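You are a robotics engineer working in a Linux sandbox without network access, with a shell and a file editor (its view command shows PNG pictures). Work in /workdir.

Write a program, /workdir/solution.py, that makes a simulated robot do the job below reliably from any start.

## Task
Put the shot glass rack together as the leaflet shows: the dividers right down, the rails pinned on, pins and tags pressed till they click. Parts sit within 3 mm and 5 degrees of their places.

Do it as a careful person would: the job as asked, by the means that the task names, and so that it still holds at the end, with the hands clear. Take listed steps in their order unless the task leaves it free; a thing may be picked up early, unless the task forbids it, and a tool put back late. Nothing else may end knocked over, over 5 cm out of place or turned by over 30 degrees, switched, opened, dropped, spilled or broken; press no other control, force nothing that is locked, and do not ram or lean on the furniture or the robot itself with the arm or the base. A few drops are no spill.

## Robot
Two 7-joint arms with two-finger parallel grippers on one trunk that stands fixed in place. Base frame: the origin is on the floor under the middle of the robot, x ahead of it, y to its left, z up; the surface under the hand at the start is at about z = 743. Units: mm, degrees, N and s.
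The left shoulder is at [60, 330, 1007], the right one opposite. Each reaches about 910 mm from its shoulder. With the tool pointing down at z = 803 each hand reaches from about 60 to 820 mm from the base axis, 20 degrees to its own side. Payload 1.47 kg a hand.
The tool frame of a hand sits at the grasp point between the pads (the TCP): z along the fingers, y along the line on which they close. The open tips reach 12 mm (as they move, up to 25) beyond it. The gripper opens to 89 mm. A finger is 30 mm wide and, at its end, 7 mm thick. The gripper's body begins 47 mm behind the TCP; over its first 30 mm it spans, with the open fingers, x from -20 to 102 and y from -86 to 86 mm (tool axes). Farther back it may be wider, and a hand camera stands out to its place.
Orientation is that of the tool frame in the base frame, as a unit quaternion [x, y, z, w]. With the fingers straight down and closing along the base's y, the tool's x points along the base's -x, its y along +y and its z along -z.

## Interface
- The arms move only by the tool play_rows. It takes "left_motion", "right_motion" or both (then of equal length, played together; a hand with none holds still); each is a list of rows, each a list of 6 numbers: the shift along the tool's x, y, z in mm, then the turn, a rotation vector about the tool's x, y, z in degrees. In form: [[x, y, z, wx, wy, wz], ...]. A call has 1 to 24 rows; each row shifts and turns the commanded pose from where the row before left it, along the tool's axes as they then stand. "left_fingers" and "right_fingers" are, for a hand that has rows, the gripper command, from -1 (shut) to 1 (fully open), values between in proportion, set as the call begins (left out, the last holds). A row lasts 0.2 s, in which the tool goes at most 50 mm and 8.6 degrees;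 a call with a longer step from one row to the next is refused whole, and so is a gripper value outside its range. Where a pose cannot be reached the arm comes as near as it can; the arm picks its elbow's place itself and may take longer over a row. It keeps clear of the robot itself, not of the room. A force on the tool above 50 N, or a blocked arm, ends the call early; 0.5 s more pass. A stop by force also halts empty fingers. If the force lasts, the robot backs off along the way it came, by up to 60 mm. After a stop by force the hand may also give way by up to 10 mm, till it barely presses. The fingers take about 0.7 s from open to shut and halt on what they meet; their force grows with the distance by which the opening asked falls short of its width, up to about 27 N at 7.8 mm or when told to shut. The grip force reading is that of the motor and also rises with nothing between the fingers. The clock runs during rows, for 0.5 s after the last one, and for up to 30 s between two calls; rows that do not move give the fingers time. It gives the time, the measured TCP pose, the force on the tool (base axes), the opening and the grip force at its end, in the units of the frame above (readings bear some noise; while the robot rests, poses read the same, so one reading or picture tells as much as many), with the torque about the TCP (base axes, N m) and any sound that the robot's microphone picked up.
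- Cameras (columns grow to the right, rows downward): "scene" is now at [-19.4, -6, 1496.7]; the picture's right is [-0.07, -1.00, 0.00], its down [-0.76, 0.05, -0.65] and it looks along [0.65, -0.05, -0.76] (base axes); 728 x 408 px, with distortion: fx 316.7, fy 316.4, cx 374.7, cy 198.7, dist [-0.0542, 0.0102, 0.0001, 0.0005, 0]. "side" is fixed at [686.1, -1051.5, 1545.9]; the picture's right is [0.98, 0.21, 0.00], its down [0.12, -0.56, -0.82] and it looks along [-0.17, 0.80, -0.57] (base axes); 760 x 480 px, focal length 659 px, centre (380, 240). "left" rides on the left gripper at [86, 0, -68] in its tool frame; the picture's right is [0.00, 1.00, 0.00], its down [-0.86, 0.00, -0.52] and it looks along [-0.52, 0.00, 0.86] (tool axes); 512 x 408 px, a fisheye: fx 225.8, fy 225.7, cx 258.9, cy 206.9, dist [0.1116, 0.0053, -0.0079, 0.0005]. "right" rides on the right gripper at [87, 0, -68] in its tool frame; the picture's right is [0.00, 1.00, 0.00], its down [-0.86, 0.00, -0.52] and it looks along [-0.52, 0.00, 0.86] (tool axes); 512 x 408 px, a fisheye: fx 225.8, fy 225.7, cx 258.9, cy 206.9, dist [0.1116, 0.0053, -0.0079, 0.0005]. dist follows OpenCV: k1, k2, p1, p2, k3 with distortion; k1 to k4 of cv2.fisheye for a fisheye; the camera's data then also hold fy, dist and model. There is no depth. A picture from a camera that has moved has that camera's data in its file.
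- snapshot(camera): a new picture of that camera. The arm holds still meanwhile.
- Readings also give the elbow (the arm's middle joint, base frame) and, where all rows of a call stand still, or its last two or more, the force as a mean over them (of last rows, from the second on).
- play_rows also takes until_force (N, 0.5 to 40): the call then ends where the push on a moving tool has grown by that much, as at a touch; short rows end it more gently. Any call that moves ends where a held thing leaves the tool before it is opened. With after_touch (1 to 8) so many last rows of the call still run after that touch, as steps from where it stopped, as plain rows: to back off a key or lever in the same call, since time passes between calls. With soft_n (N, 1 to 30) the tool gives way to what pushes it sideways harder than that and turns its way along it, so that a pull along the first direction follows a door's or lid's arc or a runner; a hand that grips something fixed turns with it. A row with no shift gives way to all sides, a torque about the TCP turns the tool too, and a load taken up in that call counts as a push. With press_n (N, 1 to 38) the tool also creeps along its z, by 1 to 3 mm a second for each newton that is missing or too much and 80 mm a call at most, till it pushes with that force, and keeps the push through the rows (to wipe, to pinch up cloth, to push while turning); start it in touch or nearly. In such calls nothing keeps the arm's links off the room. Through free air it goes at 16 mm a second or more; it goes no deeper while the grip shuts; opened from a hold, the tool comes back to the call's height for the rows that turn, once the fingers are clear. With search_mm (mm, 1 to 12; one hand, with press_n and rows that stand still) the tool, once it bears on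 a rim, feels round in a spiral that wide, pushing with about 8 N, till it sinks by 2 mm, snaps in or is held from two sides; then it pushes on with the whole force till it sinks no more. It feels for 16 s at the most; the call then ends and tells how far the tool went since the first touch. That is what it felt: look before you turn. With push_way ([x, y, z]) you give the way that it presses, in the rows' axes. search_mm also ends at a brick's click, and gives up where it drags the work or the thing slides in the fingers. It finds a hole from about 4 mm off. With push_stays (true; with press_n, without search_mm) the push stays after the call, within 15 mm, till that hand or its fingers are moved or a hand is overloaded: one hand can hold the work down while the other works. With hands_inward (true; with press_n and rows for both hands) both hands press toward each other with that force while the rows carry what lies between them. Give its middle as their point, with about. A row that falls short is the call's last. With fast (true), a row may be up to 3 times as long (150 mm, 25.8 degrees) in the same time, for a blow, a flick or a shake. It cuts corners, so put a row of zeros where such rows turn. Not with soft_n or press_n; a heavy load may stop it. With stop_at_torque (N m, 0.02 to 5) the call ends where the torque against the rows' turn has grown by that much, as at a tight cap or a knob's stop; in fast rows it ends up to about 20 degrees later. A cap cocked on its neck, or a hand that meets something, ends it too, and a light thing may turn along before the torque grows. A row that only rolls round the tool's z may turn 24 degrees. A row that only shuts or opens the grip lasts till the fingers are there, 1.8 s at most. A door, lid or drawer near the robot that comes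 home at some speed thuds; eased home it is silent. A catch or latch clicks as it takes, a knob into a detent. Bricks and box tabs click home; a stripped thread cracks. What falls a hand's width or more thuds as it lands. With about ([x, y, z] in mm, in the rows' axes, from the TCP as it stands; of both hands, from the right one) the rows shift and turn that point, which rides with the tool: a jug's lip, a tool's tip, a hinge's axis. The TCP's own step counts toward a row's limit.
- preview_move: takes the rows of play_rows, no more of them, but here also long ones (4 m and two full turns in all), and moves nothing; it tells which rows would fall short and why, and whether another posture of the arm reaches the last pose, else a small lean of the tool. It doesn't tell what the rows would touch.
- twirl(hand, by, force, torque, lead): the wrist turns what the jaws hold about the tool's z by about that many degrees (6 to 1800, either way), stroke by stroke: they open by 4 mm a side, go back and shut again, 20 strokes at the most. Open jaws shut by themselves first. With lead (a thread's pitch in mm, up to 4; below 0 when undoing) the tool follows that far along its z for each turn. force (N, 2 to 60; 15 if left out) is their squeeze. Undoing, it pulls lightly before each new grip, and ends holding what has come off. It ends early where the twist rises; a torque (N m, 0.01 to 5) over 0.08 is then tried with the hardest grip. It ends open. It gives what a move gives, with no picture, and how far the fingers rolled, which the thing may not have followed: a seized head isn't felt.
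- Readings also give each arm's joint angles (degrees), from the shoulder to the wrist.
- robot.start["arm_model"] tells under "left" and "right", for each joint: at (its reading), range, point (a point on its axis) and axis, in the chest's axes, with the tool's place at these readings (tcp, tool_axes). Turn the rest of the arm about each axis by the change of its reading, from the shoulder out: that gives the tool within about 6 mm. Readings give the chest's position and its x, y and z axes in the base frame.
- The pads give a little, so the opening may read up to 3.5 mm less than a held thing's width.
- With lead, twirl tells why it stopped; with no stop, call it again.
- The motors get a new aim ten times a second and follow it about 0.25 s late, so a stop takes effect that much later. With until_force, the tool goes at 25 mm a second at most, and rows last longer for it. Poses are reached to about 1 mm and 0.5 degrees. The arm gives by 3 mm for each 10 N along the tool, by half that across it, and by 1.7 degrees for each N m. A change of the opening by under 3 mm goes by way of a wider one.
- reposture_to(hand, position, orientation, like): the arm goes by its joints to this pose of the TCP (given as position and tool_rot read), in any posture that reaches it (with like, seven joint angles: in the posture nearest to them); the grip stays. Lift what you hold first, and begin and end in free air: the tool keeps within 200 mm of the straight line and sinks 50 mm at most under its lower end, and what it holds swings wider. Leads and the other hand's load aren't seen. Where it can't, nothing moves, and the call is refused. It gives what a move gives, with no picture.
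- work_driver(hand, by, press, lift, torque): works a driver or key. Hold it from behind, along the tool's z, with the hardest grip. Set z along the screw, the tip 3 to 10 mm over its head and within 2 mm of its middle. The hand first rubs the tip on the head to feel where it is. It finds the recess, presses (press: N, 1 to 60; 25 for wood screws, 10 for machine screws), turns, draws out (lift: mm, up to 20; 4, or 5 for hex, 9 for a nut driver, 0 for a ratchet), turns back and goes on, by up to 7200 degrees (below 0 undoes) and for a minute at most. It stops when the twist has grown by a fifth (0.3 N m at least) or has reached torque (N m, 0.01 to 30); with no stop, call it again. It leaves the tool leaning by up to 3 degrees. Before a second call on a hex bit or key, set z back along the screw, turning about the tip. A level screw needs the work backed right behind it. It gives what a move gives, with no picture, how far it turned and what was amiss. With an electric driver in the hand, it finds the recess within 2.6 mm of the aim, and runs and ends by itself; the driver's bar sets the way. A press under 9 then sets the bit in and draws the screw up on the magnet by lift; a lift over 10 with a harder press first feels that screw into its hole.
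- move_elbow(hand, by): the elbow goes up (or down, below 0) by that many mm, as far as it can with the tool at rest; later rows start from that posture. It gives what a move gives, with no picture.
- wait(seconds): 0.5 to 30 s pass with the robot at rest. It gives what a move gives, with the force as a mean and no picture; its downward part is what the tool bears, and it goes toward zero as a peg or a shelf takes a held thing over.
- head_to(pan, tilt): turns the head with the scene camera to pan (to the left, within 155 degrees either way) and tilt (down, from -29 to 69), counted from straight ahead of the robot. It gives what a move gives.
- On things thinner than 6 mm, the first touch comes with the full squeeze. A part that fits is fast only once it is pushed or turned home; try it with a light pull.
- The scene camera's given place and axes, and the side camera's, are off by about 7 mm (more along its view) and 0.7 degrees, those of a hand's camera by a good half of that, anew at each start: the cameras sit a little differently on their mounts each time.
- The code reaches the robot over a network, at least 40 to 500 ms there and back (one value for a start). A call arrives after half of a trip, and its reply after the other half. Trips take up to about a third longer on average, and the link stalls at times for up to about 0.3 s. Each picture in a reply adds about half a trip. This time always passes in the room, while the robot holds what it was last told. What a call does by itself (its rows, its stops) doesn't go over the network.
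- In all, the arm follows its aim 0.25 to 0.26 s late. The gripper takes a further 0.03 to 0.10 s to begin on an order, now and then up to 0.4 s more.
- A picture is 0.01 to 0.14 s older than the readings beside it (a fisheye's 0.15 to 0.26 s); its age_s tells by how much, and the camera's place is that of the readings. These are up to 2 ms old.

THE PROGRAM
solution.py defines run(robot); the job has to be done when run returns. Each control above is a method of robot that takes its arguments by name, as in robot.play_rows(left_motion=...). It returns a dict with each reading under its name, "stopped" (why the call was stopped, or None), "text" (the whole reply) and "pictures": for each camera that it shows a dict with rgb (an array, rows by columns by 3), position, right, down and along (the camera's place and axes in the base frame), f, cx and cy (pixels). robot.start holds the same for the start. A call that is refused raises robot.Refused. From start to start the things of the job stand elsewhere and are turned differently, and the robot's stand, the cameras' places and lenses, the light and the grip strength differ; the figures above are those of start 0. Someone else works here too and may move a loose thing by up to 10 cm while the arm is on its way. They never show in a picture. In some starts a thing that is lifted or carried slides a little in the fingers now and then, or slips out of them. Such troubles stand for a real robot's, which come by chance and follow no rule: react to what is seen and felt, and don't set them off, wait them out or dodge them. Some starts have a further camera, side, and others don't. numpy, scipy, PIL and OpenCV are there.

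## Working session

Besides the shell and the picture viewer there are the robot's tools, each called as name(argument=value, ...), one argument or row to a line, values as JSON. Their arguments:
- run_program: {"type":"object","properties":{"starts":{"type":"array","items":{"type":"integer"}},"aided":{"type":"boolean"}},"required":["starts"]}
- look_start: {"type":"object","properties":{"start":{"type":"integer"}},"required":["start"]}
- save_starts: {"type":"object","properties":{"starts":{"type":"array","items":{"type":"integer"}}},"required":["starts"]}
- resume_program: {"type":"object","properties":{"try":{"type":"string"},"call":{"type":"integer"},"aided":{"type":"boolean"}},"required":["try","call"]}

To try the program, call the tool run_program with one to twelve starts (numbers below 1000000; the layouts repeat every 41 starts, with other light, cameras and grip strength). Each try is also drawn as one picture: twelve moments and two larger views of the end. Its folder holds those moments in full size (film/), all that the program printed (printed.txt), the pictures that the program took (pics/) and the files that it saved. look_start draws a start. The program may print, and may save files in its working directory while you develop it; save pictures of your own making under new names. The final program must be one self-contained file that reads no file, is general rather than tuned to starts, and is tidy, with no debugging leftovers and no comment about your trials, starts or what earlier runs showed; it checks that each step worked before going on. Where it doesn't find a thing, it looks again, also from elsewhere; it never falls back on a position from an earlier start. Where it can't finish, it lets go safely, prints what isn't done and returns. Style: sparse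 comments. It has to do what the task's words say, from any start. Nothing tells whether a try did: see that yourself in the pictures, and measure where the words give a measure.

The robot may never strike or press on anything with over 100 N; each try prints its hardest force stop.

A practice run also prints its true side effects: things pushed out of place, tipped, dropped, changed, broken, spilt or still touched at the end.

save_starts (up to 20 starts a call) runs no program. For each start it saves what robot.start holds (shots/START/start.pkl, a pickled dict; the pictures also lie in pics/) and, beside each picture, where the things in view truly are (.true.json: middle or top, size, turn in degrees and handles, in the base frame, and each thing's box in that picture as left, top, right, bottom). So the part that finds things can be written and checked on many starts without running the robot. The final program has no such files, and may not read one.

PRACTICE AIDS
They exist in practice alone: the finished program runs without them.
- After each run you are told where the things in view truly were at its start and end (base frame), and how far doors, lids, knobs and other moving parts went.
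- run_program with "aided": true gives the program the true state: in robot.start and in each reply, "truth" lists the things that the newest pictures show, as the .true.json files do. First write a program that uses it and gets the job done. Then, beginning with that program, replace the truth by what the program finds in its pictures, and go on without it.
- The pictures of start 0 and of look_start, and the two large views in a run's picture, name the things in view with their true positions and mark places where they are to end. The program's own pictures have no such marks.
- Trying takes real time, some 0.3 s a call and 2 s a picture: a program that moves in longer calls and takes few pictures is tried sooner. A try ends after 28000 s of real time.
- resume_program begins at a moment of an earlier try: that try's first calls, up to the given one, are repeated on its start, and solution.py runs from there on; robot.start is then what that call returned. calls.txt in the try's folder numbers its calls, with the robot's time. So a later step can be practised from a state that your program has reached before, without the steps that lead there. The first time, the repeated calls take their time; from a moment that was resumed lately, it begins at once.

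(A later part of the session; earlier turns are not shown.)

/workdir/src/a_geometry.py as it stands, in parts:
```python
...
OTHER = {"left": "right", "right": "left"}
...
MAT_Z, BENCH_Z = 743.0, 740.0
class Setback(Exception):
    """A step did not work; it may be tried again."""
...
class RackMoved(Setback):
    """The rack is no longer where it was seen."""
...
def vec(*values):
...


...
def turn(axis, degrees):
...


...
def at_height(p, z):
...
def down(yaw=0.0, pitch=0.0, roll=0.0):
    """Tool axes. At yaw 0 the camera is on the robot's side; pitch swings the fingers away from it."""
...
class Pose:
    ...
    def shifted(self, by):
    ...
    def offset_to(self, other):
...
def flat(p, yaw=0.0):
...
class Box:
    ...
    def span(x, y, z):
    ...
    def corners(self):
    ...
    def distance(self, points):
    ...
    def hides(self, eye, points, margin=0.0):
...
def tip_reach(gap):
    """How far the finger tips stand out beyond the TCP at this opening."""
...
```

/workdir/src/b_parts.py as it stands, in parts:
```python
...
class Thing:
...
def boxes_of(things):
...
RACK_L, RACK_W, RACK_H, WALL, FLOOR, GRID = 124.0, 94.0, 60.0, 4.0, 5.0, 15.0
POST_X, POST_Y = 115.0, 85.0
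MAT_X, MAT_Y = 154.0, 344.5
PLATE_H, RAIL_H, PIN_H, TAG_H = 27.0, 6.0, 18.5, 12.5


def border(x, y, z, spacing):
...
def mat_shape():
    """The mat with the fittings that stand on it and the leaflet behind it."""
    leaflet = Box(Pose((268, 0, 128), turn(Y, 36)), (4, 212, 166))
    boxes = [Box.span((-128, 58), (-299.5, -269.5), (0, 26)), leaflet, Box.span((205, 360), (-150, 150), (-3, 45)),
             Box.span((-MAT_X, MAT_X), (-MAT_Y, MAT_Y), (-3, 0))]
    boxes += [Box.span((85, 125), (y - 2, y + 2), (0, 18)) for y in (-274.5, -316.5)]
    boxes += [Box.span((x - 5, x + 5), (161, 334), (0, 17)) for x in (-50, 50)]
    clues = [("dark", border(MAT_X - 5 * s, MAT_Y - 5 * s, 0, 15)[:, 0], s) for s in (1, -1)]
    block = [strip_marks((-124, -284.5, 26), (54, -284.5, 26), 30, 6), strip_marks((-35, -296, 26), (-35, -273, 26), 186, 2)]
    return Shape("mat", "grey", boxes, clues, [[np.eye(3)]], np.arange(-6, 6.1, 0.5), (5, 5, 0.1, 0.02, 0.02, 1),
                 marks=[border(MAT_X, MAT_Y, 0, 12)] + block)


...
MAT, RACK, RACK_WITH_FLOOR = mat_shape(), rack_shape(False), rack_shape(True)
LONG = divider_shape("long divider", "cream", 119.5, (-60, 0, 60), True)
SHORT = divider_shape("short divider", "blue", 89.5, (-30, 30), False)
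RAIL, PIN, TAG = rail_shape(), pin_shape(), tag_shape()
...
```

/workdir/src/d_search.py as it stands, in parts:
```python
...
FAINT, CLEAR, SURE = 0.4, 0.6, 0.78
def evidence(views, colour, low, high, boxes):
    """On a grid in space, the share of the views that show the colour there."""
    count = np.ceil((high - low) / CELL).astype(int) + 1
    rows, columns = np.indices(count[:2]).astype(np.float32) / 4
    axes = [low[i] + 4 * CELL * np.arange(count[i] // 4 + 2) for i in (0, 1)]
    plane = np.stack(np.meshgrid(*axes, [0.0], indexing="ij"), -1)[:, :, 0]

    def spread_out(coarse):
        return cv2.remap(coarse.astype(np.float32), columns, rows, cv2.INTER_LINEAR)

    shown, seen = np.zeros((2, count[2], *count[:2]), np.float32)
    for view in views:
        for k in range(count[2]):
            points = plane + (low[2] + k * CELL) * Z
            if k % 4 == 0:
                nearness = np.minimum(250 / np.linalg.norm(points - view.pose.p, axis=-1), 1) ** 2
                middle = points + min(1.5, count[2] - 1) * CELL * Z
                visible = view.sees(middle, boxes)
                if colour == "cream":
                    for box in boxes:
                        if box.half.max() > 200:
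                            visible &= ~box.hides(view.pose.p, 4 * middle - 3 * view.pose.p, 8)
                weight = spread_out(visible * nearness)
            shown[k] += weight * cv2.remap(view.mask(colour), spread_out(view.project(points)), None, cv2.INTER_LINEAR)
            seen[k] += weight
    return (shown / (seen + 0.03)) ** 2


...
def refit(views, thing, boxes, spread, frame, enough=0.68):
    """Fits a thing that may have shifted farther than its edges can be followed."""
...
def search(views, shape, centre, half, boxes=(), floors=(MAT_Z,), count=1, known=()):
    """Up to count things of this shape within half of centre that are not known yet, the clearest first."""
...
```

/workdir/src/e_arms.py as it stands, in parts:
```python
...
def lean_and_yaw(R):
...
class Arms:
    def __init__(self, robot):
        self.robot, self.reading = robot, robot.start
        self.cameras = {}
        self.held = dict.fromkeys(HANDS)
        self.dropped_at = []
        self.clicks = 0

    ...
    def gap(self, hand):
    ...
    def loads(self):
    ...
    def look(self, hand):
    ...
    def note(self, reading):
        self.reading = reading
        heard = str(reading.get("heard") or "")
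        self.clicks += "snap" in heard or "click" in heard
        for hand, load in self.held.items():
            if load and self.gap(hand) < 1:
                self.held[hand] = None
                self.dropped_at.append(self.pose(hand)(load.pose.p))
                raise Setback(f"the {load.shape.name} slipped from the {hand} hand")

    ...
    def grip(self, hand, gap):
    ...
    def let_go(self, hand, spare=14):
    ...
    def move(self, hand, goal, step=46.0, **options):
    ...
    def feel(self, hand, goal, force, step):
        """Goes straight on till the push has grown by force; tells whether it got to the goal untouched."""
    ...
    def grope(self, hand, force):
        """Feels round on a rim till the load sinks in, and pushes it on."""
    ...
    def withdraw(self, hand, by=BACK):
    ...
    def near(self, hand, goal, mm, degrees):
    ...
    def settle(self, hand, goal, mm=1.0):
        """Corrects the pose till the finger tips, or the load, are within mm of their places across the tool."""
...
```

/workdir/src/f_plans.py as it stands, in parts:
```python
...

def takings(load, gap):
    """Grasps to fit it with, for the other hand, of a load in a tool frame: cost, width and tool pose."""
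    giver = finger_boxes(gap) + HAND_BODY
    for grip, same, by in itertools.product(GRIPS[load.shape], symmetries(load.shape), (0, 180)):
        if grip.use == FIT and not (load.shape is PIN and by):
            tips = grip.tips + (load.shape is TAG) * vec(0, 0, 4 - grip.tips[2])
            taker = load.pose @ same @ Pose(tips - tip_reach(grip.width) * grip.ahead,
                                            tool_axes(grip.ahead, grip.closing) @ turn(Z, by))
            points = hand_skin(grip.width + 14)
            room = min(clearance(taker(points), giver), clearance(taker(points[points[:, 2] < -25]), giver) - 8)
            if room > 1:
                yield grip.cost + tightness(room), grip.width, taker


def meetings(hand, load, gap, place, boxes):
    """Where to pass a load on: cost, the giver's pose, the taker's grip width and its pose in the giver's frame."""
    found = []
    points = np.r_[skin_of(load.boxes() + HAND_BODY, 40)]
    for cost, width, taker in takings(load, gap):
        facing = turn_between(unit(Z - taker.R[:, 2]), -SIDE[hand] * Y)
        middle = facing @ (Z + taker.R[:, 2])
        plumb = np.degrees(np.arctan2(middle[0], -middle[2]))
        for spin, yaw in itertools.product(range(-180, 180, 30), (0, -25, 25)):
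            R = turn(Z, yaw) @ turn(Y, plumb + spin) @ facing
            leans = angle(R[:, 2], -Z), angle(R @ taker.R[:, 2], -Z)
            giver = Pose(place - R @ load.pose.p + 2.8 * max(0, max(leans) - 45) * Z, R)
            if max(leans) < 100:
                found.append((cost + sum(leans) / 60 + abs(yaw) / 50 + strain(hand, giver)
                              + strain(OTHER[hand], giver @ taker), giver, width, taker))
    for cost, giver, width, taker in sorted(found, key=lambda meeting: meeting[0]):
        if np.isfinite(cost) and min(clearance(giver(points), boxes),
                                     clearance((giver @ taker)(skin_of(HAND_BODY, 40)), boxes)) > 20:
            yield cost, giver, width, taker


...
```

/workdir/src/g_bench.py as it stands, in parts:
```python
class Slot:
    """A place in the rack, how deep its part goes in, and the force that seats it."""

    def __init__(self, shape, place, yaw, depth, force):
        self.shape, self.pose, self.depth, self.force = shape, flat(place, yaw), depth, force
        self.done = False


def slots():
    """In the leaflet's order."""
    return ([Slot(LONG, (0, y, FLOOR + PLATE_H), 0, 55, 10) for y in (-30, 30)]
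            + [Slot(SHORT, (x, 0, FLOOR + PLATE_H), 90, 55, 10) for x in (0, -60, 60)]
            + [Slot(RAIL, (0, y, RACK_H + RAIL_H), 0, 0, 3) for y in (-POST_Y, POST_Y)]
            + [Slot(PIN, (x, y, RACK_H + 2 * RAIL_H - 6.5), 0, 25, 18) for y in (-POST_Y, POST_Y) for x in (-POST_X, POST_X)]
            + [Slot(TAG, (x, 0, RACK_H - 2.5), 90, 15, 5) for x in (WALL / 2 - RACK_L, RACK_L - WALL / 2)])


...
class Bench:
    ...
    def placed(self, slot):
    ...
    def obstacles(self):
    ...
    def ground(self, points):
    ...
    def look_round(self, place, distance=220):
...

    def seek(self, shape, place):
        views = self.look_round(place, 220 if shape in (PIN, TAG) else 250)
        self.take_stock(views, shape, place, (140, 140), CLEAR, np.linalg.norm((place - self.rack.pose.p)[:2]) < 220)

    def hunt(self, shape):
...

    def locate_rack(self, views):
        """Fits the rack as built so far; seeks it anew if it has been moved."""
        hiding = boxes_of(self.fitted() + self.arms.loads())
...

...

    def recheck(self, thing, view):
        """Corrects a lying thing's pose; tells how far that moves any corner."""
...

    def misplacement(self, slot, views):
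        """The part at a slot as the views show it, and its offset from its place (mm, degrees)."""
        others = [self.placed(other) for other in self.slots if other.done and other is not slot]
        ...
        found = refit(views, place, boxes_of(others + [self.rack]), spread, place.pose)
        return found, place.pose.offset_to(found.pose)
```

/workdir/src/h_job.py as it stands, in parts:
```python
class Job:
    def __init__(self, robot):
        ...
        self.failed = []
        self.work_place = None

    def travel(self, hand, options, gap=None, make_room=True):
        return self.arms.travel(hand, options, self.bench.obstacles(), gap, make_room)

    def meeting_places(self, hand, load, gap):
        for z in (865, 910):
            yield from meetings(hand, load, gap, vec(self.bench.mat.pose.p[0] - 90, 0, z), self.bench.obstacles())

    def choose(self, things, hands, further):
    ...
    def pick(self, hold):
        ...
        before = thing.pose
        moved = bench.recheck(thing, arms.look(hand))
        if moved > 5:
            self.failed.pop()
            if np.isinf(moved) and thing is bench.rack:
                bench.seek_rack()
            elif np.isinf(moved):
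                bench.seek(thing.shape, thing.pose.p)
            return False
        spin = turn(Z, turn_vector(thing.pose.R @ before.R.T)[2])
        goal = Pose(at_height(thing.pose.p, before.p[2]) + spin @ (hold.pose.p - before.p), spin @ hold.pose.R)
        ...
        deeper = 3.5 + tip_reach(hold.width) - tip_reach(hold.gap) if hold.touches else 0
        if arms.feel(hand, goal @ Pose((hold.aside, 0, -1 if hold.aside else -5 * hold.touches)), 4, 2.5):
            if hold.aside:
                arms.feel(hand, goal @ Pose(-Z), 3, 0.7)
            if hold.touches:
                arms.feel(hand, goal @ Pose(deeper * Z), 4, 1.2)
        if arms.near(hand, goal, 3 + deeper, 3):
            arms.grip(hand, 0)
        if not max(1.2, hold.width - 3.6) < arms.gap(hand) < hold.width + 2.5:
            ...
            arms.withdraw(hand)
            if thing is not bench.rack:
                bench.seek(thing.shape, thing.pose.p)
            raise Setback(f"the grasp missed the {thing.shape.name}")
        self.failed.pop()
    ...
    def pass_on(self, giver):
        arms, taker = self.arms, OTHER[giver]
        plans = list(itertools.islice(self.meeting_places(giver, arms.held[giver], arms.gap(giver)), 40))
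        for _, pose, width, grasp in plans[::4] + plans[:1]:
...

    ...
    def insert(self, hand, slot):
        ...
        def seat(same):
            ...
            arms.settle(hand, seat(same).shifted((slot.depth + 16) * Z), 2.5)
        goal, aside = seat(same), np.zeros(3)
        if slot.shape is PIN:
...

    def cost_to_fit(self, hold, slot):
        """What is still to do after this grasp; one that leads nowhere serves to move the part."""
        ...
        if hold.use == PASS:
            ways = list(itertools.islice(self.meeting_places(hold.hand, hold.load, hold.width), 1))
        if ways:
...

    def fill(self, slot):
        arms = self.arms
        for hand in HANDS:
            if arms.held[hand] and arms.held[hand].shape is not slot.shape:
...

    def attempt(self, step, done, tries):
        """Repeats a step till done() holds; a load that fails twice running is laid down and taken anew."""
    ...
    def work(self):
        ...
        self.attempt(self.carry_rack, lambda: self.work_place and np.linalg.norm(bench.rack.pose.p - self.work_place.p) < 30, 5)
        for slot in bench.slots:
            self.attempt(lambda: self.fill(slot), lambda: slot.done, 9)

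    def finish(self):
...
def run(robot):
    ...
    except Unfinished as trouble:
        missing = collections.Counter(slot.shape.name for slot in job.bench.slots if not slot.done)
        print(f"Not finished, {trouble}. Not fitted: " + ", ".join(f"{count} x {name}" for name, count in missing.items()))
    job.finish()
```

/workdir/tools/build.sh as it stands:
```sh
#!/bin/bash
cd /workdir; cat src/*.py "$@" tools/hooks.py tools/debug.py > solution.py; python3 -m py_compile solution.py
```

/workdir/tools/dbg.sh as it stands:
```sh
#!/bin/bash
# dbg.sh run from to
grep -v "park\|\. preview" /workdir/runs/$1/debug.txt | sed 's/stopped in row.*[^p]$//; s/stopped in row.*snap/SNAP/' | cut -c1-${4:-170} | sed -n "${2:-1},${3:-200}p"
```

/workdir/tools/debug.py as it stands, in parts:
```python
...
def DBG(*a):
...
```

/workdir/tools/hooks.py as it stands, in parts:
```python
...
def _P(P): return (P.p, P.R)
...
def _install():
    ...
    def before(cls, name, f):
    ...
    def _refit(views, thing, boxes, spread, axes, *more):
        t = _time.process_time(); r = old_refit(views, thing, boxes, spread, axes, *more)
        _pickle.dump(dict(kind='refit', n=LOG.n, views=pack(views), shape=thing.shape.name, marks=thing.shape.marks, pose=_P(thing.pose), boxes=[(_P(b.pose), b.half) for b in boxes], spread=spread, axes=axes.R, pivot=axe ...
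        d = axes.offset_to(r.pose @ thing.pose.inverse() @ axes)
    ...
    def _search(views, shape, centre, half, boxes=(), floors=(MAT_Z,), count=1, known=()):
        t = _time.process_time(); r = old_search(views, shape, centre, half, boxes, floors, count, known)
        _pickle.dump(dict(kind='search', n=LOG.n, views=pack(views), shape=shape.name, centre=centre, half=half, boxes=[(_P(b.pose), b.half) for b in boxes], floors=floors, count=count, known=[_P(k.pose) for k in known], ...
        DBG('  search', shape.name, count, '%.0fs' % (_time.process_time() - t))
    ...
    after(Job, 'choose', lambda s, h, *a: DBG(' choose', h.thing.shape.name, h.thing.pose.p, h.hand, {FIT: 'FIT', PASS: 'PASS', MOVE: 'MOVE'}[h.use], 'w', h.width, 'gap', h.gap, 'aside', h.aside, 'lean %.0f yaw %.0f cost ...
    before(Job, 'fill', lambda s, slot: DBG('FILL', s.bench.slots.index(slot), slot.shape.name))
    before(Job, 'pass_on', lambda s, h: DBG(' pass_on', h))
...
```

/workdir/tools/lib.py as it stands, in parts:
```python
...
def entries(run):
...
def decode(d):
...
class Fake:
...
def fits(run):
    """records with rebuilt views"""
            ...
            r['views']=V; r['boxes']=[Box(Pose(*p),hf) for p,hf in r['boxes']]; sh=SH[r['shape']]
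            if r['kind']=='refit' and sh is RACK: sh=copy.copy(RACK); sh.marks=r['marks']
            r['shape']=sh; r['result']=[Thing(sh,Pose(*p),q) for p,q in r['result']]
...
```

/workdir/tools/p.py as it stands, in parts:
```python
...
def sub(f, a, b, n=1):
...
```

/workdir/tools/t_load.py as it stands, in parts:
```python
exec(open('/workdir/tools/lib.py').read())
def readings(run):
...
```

View /workdir/view/a.png

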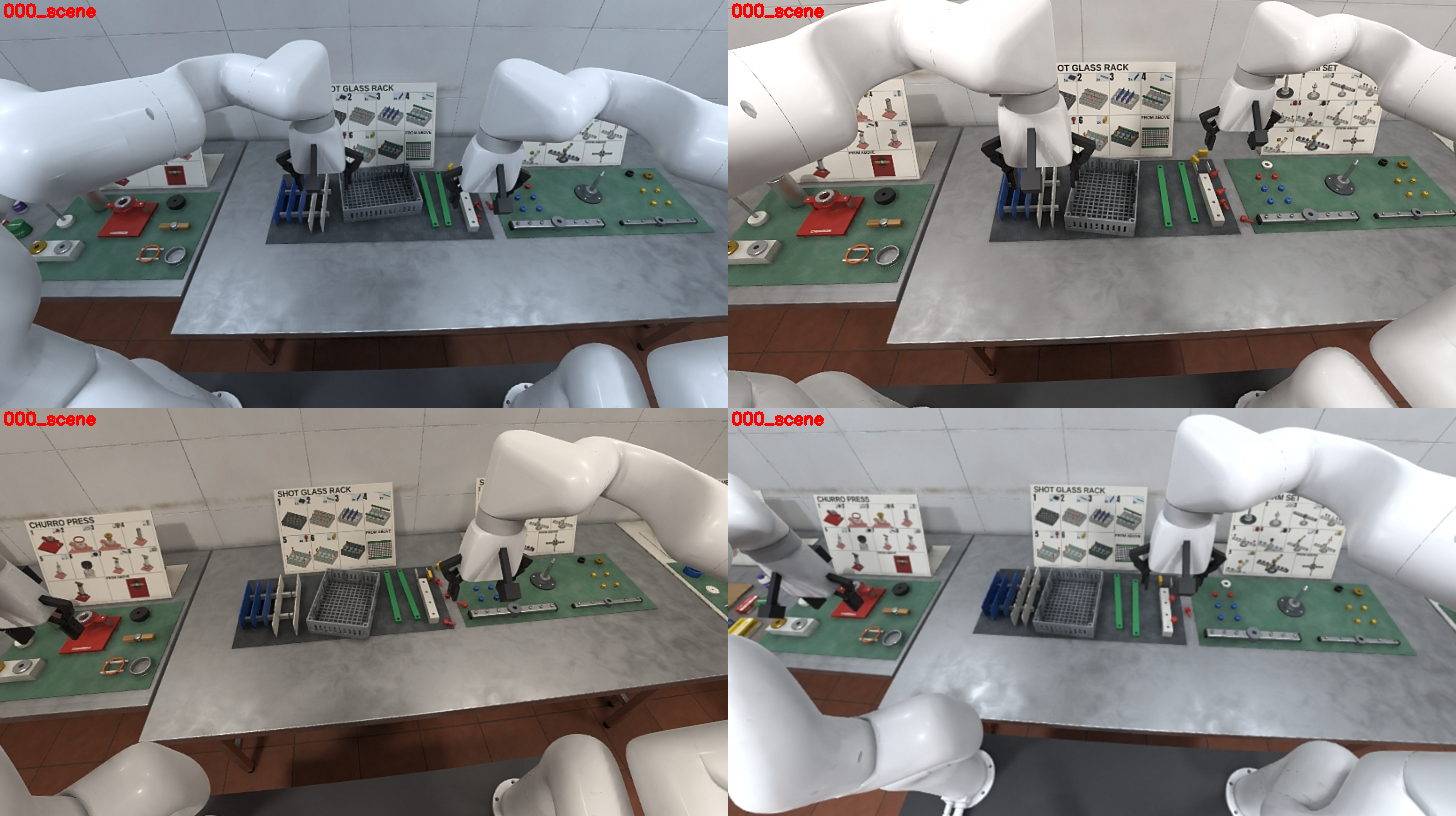

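```bash
cd /workdir && python3 - <<'E'
exec(open('/workdir/tools/p.py').read())
# neighbour's leaflet
sub('b_parts.py','''    """The mat with the fittings that stand on it and the leaflet behind it."""
    leaflet = Box(Pose((268, 0, 128), turn(Y, 36)), (4, 212, 166))
    boxes = [Box.span((-128, 58), (-299.5, -269.5), (0, 26)), leaflet, Box.span((205, 360), (-150, 150), (-3, 45)),
             Box.span((-MAT_X, MAT_X), (-MAT_Y, MAT_Y), (-3, 0))]
''','''    """The mat with the fittings that stand on it, the leaflet behind it and that of the next kit."""
    boxes = [Box(Pose((268, y, 128), turn(Y, 36)), LEAFLET) for y in (0, -720)]
    boxes += [Box.span((-128, 58), (-299.5, -269.5), (0, 26)), Box.span((205, 360), (-150, 150), (-3, 45)),
              Box.span((-MAT_X, MAT_X), (-MAT_Y, MAT_Y), (-3, 0))]
''')
sub('b_parts.py','''PLATE_H, RAIL_H, PIN_H, TAG_H = 27.0, 6.0, 18.5, 12.5
''','''PLATE_H, RAIL_H, PIN_H, TAG_H = 27.0, 6.0, 18.5, 12.5
LEAFLET = (4, 212, 166)
''')
sub('d_search.py','''                if colour == "cream":
                    for box in boxes:
                        if box.half.max() > 200:
                            visible &= ~box.hides(view.pose.p, 4 * middle - 3 * view.pose.p, 8)
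''','''                # Paper in the background passes for cream.
                for box in boxes:
                    if colour == "cream" and tuple(box.half) == LEAFLET:
                        visible &= ~box.hides(view.pose.p, 4 * middle - 3 * view.pose.p, 8)
''')
sub('e_arms.py','''        self.clicks += "snap" in heard or "click" in heard
''','''        self.latched += ("snap" in heard or "click" in heard) - ("pop" in heard)
''')
sub('e_arms.py','self.clicks = 0','self.latched = 0')
sub('f_plans.py','def takings(load, gap):','def takings(load, gap, least):')
sub('f_plans.py','if room > 1:','if room > least:')
sub('f_plans.py','def meetings(hand, load, gap, place, boxes):','def meetings(hand, load, gap, least, place, boxes):')
sub('f_plans.py','in takings(load, gap):','in takings(load, gap, least):')
sub('g_bench.py','''    """A place in the rack, how deep its part goes in, and the force that seats it."""

    def __init__(self, shape, place, yaw, depth, force):
        self.shape, self.pose, self.depth, self.force = shape, flat(place, yaw), depth, force
        self.done = False
''','''    """A place in the rack. Its part goes in by depth; for the last stroke of that it may be pushed with force."""

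    def __init__(self, shape, place, yaw, depth, stroke, force):
        self.shape, self.pose = shape, flat(place, yaw)
        self.depth, self.stroke, self.force = depth, stroke, force
        self.latches, self.done = shape in (PIN, TAG), False
''')
sub('g_bench.py','''    return ([Slot(LONG, (0, y, FLOOR + PLATE_H), 0, 55, 10) for y in (-30, 30)]
            + [Slot(SHORT, (x, 0, FLOOR + PLATE_H), 90, 55, 10) for x in (0, -60, 60)]
            + [Slot(RAIL, (0, y, RACK_H + RAIL_H), 0, 0, 3) for y in (-POST_Y, POST_Y)]
            + [Slot(PIN, (x, y, RACK_H + 2 * RAIL_H - 6.5), 0, 25, 18) for y in (-POST_Y, POST_Y) for x in (-POST_X, POST_X)]
            + [Slot(TAG, (x, 0, RACK_H - 2.5), 90, 15, 5) for x in (WALL / 2 - RACK_L, RACK_L - WALL / 2)])
''','''    corners = list(itertools.product((-POST_Y, POST_Y), (-POST_X, POST_X)))
    return ([Slot(LONG, (0, y, FLOOR + PLATE_H), 0, 55, 48, 10) for y in (-30, 30)]
            + [Slot(SHORT, (x, 0, FLOOR + PLATE_H), 90, 55, 48, 10) for x in (0, -60, 60)]
            + [Slot(RAIL, (0, y, RACK_H + RAIL_H), 0, 0, 7, 3) for y in (-POST_Y, POST_Y)]
            + [Slot(PIN, (x, y, RACK_H + 2 * RAIL_H - 6.5), 0, 25, 11.5, 18) for y, x in corners]
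            + [Slot(TAG, (x, 0, RACK_H - 2), 90, 14.5, 11, 6) for x in (WALL / 2 - RACK_L, RACK_L - WALL / 2)])
''')
s=open('/workdir/src/g_bench.py').read()
a=s.index('    def locate_rack'); b=s.index('    def recheck')
s=s[:a]+'''    def as_built(self):
        """The rack's shape with the parts that are in it."""
        shape = copy.copy(RACK)
        shape.yaws = np.arange(-180, 180, 1.5)
        for part in (Thing(slot.shape, slot.pose) for slot in self.slots if slot.done):
            shape.boxes = shape.boxes + part.boxes()
            if part.shape in (LONG, SHORT):
                marks = part.shape.marks @ part.pose.R.T
                marks[:, 0] += part.pose.p
                shape.marks = np.concatenate([shape.marks, marks])
            if part.shape is RAIL:
                box = part.boxes()[0]
                shape.marks = shape.marks[box.distance(shape.marks[:, 0]) > 3]
                shape.clues = [(mask, points[box.distance(points) > 1], weight) for mask, points, weight in shape.clues]
            if part.shape in (LONG, SHORT, RAIL):
                line = part.pose(np.outer(np.linspace(-1, 1, 15), part.shape.boxes[0].half[0] * X))
                shape.clues = shape.clues + [(part.shape.colour, line * (1, 1, 0) + (RACK_H - 2) * Z, 0.15)]
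        return shape

    def locate_rack(self, views):
        pose = self.rack.pose
        pose = flat(at_height(pose.p, self.ground(pose(RACK.corners)).mean()), pose.yaw)
        rack = refit(views, Thing(self.as_built(), pose), boxes_of(self.arms.loads()), (3, 3, 0.3, 0.1, 0.1, 2), pose)
        if rack.quality < 0.5:
            raise RackMoved("the rack is not where it was")
        self.rack.pose = rack.pose

    def seek_rack(self):
        views = self.look_round(self.rack.pose.p, 250)
        found = search(views, self.as_built(), self.rack.pose.p, (130, 130), floors=(BENCH_Z, MAT_Z))
        if not found or found[0].quality < FAINT:
            raise Setback("the rack is not in sight")
        pose = found[0].pose
        self.rack.pose = pose @ Pose(R=turn(Z, 180 * (pose.R[:, 0] @ self.rack.pose.R[:, 0] < 0)))

'''+s[b:]
s=s.replace('''        """The part at a slot as the views show it, and its offset from its place (mm, degrees)."""''','''        """The part at a slot as the views show it, and whether it sits in its place."""''')
s=s.replace('''        return found, place.pose.offset_to(found.pose)
''','''        limits = (3.5, 3.5, 3, 8, 8, 20) if slot.latches else (3.5, 3.5, 2, 3, 2, 2)
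        return found, found.quality > FAINT and (np.abs(place.pose.offset_to(found.pose)) < limits).all()
''')
s=s.replace('''    def seek(self, shape, place):
''','''    def seek(self, shape, place):
        if shape is RACK:
            return self.seek_rack()
''')
open('/workdir/src/g_bench.py','w').write(s)

sub('h_job.py','''        self.work_place = None

''','''        self.work_place = self.amiss = None

''')
sub('h_job.py','''    def meeting_places(self, hand, load, gap):
        for z in (865, 910):
            yield from meetings(hand, load, gap, vec(self.bench.mat.pose.p[0] - 90, 0, z), self.bench.obstacles())
''','''    def meeting_places(self, hand, load, gap, room):
        for z in (865, 910):
            yield from meetings(hand, load, gap, room, vec(self.bench.mat.pose.p[0] - 90, 0, z), self.bench.obstacles())
''')
sub('h_job.py','self.meeting_places(giver, arms.held[giver], arms.gap(giver))','self.meeting_places(giver, arms.held[giver], arms.gap(giver), -1)')
sub('h_job.py','self.meeting_places(hold.hand, hold.load, hold.width)','self.meeting_places(hold.hand, hold.load, hold.width, 1)')
sub('h_job.py','''        moved = bench.recheck(thing, arms.look(hand))
        if moved > 5:
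            self.failed.pop()
            if np.isinf(moved) and thing is bench.rack:
                bench.seek_rack()
            elif np.isinf(moved):
                bench.seek(thing.shape, thing.pose.p)
            return False
''','''        if bench.recheck(thing, arms.look(hand)) > 5:
            bench.seek(thing.shape, thing.pose.p)
            return False
''')
sub('h_job.py','''-1 if hold.aside else -5 * hold.touches)), 4, 2.5):
            if hold.aside:
                arms.feel(hand, goal @ Pose(-Z), 3, 0.7)
            if hold.touches:
                arms.feel(hand, goal @ Pose(deeper * Z), 4, 1.2)
        if arms.near(hand, goal, 3 + deeper, 3):
''','''-1 if hold.aside else -5)), 4, 2.5):
            if hold.aside:
                arms.feel(hand, goal @ Pose(-Z), 3, 0.7)
            arms.feel(hand, goal @ Pose(deeper * Z), 4, 1.2)
        if arms.near(hand, goal, 3.5 + deeper, 3):
''')
sub('h_job.py','''            if thing is not bench.rack:
                bench.seek(thing.shape, thing.pose.p)
            raise''','''            bench.seek(thing.shape, thing.pose.p)
            raise''')
s=open('/workdir/src/h_job.py').read()
a=s.index('        goal, aside = seat(same), np.zeros(3)'); b=s.index('    def cost_to_fit')
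s=s[:a]+'''        latched = arms.latched
        self.push_in(hand, slot, seat(same), self.rail_offset(slot, views) if slot.shape is PIN else np.zeros(3))
        arms.let_go(hand)
        arms.withdraw(hand)
        if slot.latches and arms.latched <= latched:
            self.press(hand, slot)
        self.confirm(slot, [arms.look(hand), arms.look(OTHER[hand])], arms.latched > latched)

    def push_in(self, hand, slot, goal, aside):
        """Lowers the load to the tool pose goal, entering aside of it; lifts it out again if it sticks."""
        arms, latched = self.arms, self.arms.latched

        def to_go():
            return arms.pose(hand).p[2] - goal.p[2]

        arms.settle(hand, goal.shifted(aside + (slot.depth + 4) * Z), 0.8)
        if slot.depth:
            arms.feel(hand, goal.shifted(aside + (slot.depth - 9) * Z), 6, 1.5)
            if abs(to_go() - slot.depth) < 3 and slot.shape is not PIN:
                arms.grope(hand, 9)
        if 9 < to_go() < slot.depth - 3:
            if np.linalg.norm(aside) > 0.8:
                arms.move(hand, goal.shifted(to_go() * Z), 1)
            arms.feel(hand, goal.shifted(6 * Z), 8, 3 if slot.depth > 30 else 1.5)
        if to_go() < slot.stroke:
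            arms.feel(hand, goal.shifted(-(3 + 0.3 * slot.force) * Z), slot.force, 1)
        if arms.latched <= latched and to_go() > (5 if slot.latches else 2.5):
            arms.move(hand, arms.pose(hand).shifted((slot.depth + 20 - to_go()) * Z), 6)
            raise Setback(f"the {slot.shape.name} did not go in")

    def rail_offset(self, slot, views):
        """How far the rail's hole lies beside the post's."""
        rail, *pins = (other for other in self.bench.slots if other.pose.p[1] == slot.pose.p[1])
        found, _ = self.bench.misplacement(rail, views)
        offset = at_height(found.pose((slot.pose.p[0], 0, 0)) - self.bench.placed(slot).pose.p, 0)
        far = np.linalg.norm(offset) > 15
        if (far or found.quality < FAINT) and not any(pin.done for pin in pins):
            rail.done = False
            self.arms.dropped_at.append(found.pose.p)
        if far or found.quality < 0.5:
            raise Setback("the rail is not in its place")
        return offset

    def press(self, hand, slot):
        """Presses a part home with shut fingers."""
        arms = self.arms
        top = self.bench.placed(slot).pose(slot.shape.corners[:, 2].max() * Z)
        yaw = lean_and_yaw(arms.pose(hand).R)[1]
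        tools = [Pose(top + tip_reach(0) * Z, down(yaw + by)) for by in (0, 60, -60, 120, -120)]
        tool = tools[self.travel(hand, [[tool.shifted(35 * Z), tool] for tool in tools], 0)]
        arms.grip(hand, 0)
        arms.settle(hand, tool.shifted(18 * Z))
        arms.feel(hand, tool.shifted(-(2 + 0.5 * slot.force) * Z), 1.6 * slot.force, 1)
        arms.withdraw(hand)

    def confirm(self, slot, views, clicked):
        bench = self.bench
        slot.done = True
        with contextlib.suppress(RackMoved):
            bench.locate_rack(views)
        found, sits = bench.misplacement(slot, views)
        slot.done = clicked if slot.latches else sits
        if not slot.done:
            if found.quality > CLEAR:
                bench.things.append(found)
            else:
                self.arms.dropped_at.append(found.pose.p)
            raise Setback(f"the {slot.shape.name} does not sit right")

    def look_over(self):
        """Presses down what was amiss at the last look, and checks the whole rack."""
        bench = self.bench
        for slot in self.amiss or ():
            self.press("left" if bench.placed(slot).pose.p[1] > 0 else "right", slot)
        views = bench.look_round(bench.rack.pose.p, 250)
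        bench.locate_rack(views)
        undone = self.arms.latched < sum(slot.latches for slot in bench.slots)
        self.amiss = [slot for slot in bench.slots if (undone and slot.latches) or not bench.misplacement(slot, views)[1]]

'''+s[b:]
s=s.replace('''    def fill(self, slot):
        arms = self.arms
''','''    def fill(self):
        """Goes one step toward filling the first empty slot."""
        arms, slot = self.arms, next(slot for slot in self.bench.slots if not slot.done)
''')
s=s.replace('''        for slot in bench.slots:
            self.attempt(lambda: self.fill(slot), lambda: slot.done, 9)
''','''        for count in range(1, len(bench.slots) + 1):
            self.attempt(self.fill, lambda: all(slot.done for slot in bench.slots[:count]), 12)
        self.attempt(self.look_over, lambda: self.amiss == [], 3)
''')
s=s.replace('''        missing = collections.Counter(slot.shape.name for slot in job.bench.slots if not slot.done)
        print(f"Not finished, {trouble}. Not fitted: " + ", ".join(f"{count} x {name}" for name, count in missing.items()))
''','''        left = collections.Counter(slot.shape.name for slot in job.amiss or job.bench.slots if job.amiss or not slot.done)
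        names = ", ".join(f"{count} x {name}" for name, count in left.items())
        print(f"Not finished: {trouble}. Not done: {names or 'the last check'}.")
''')
open('/workdir/src/h_job.py','w').write(s)
s=open('/workdir/tools/hooks.py').read()
s=s.replace("lambda s, slot: DBG('FILL', s.bench.slots.index(slot), slot.shape.name))","lambda s: DBG('FILL', *next((i, x.shape.name) for i, x in enumerate(s.bench.slots) if not x.done)))\n    before(Job, 'look_over', lambda s: DBG('LOOK OVER', s.amiss))\n    before(Arms, 'grope', lambda s, h, f: DBG(' grope'))")
s=s.replace("marks=thing.shape.marks, pose","marks=thing.shape.marks, sboxes=[(_P(b.pose), b.half) for b in thing.shape.boxes], clues=thing.shape.clues if thing.shape.name == 'rack' else None, pose")
s=s.replace("dict(kind='search', n=LOG.n,","dict(kind='search', marks=shape.marks, sboxes=[(_P(b.pose), b.half) for b in shape.boxes], clues=shape.clues if shape.name == 'rack' else None, yaws=shape.yaws, n=LOG.n,")
open('/workdir/tools/hooks.py','w').write(s)
s=open('/workdir/tools/lib.py').read()
s=s.replace("if r['kind']=='refit' and sh is RACK: sh=copy.copy(RACK); sh.marks=r['marks']","""if 'marks' in r and sh is RACK:
                sh=copy.copy(RACK); sh.marks=r['marks']; sh.clues=r.get('clues') or sh.clues; sh.yaws=r.get('yaws',sh.yaws)
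                if 'sboxes' in r: sh.boxes=[Box(Pose(*p),hf) for p,hf in r['sboxes']]""")
open('/workdir/tools/lib.py','w').write(s)
E
cat > /tmp/v.py <<'E'
exec(open('/workdir/tools/lib.py').read())
# as-built rack search and locate on the pictures of an earlier full run
F=fits('010_start12'); J=Job(Fake(decode(entries('010_start12')[0][2]))); B=J.bench
B.mat=Thing(MAT,flat((619,120,743)))
R=[r for r in F if r['kind']=='refit' and r['shape'].name=='rack' and r['spread'][0]==3]
for r in R[14::3]:
    for i,s in enumerate(B.slots): s.done=i<7
    T=[t for v in r['views'] for t in v.truth if t['name']=='shot glass rack'][0]
    B.rack=Thing(RACK,r['thing'].pose.shifted(vec(5,-4,0))); t0=time.time()
    try: B.locate_rack(r['views'])
    except RackMoved as e: print(e)
    t1=time.time()
    f=search(r['views'],B.as_built(),B.rack.pose.p+vec(60,50,0),(130,130),floors=(BENCH_Z,MAT_Z))
    print(r['n'],'old',r['result'][0].pose.p+30*Z-T['centre'],'new',B.rack.pose.p+30*Z-T['centre'],'%.0fs'%(t1-t0),'search',[(x.pose.p+30*Z-T['centre'],round(x.quality,2),round(x.pose.yaw)) for x in f],'%.0fs'%(time.time()-t1))
E
python3 /tmp/v.py
```

```text
305 old [ 0.2 -0.9 -0. ] new [-0.  -1.1 -0.5] 1s search [(array([ 0.1, -0.8, -0. ]), 0.92, 90)] 2s
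336 old [-1.4 -0.9 -0.2] new [-1.3 -1.2  0. ] 0s search [(array([-0.9, -0.3,  1.2]), 0.73, 90)] 3s
384 old [-0.  -1.  -0.1] new [-0.  -1.2 -0. ] 0s search [(array([-0.2, -1.6, -0.1]), 0.86, -90)] 3s
590 old [-0.3 -0.6  0. ] new [-0.3 -0.5 -0. ] 0s search [(array([-0.5,  0.1,  0.4]), 0.79, 90)] 3s
626 old [-0.  -0.9 -0.5] new [-0.  -0.9 -0.4] 0s search [(array([-0.1, -0.9, -0.5]), 0.84, 90)] 3s
702 old [ 0.3 -1.1 -0.4] new [ 0.4 -1.3 -0.1] 0s search [(array([ 0.3, -1.1, -0.2]), 0.81, 91)] 3s
751 old [ 0.2 -1.3 -0.4] new [ 0.3 -1.6 -0.1] 0s search [(array([ 0.2, -1.5, -0.2]), 0.81, -89)] 3s
```

```bash
cd /workdir; tools/build.sh
```

```text
(no output)
```

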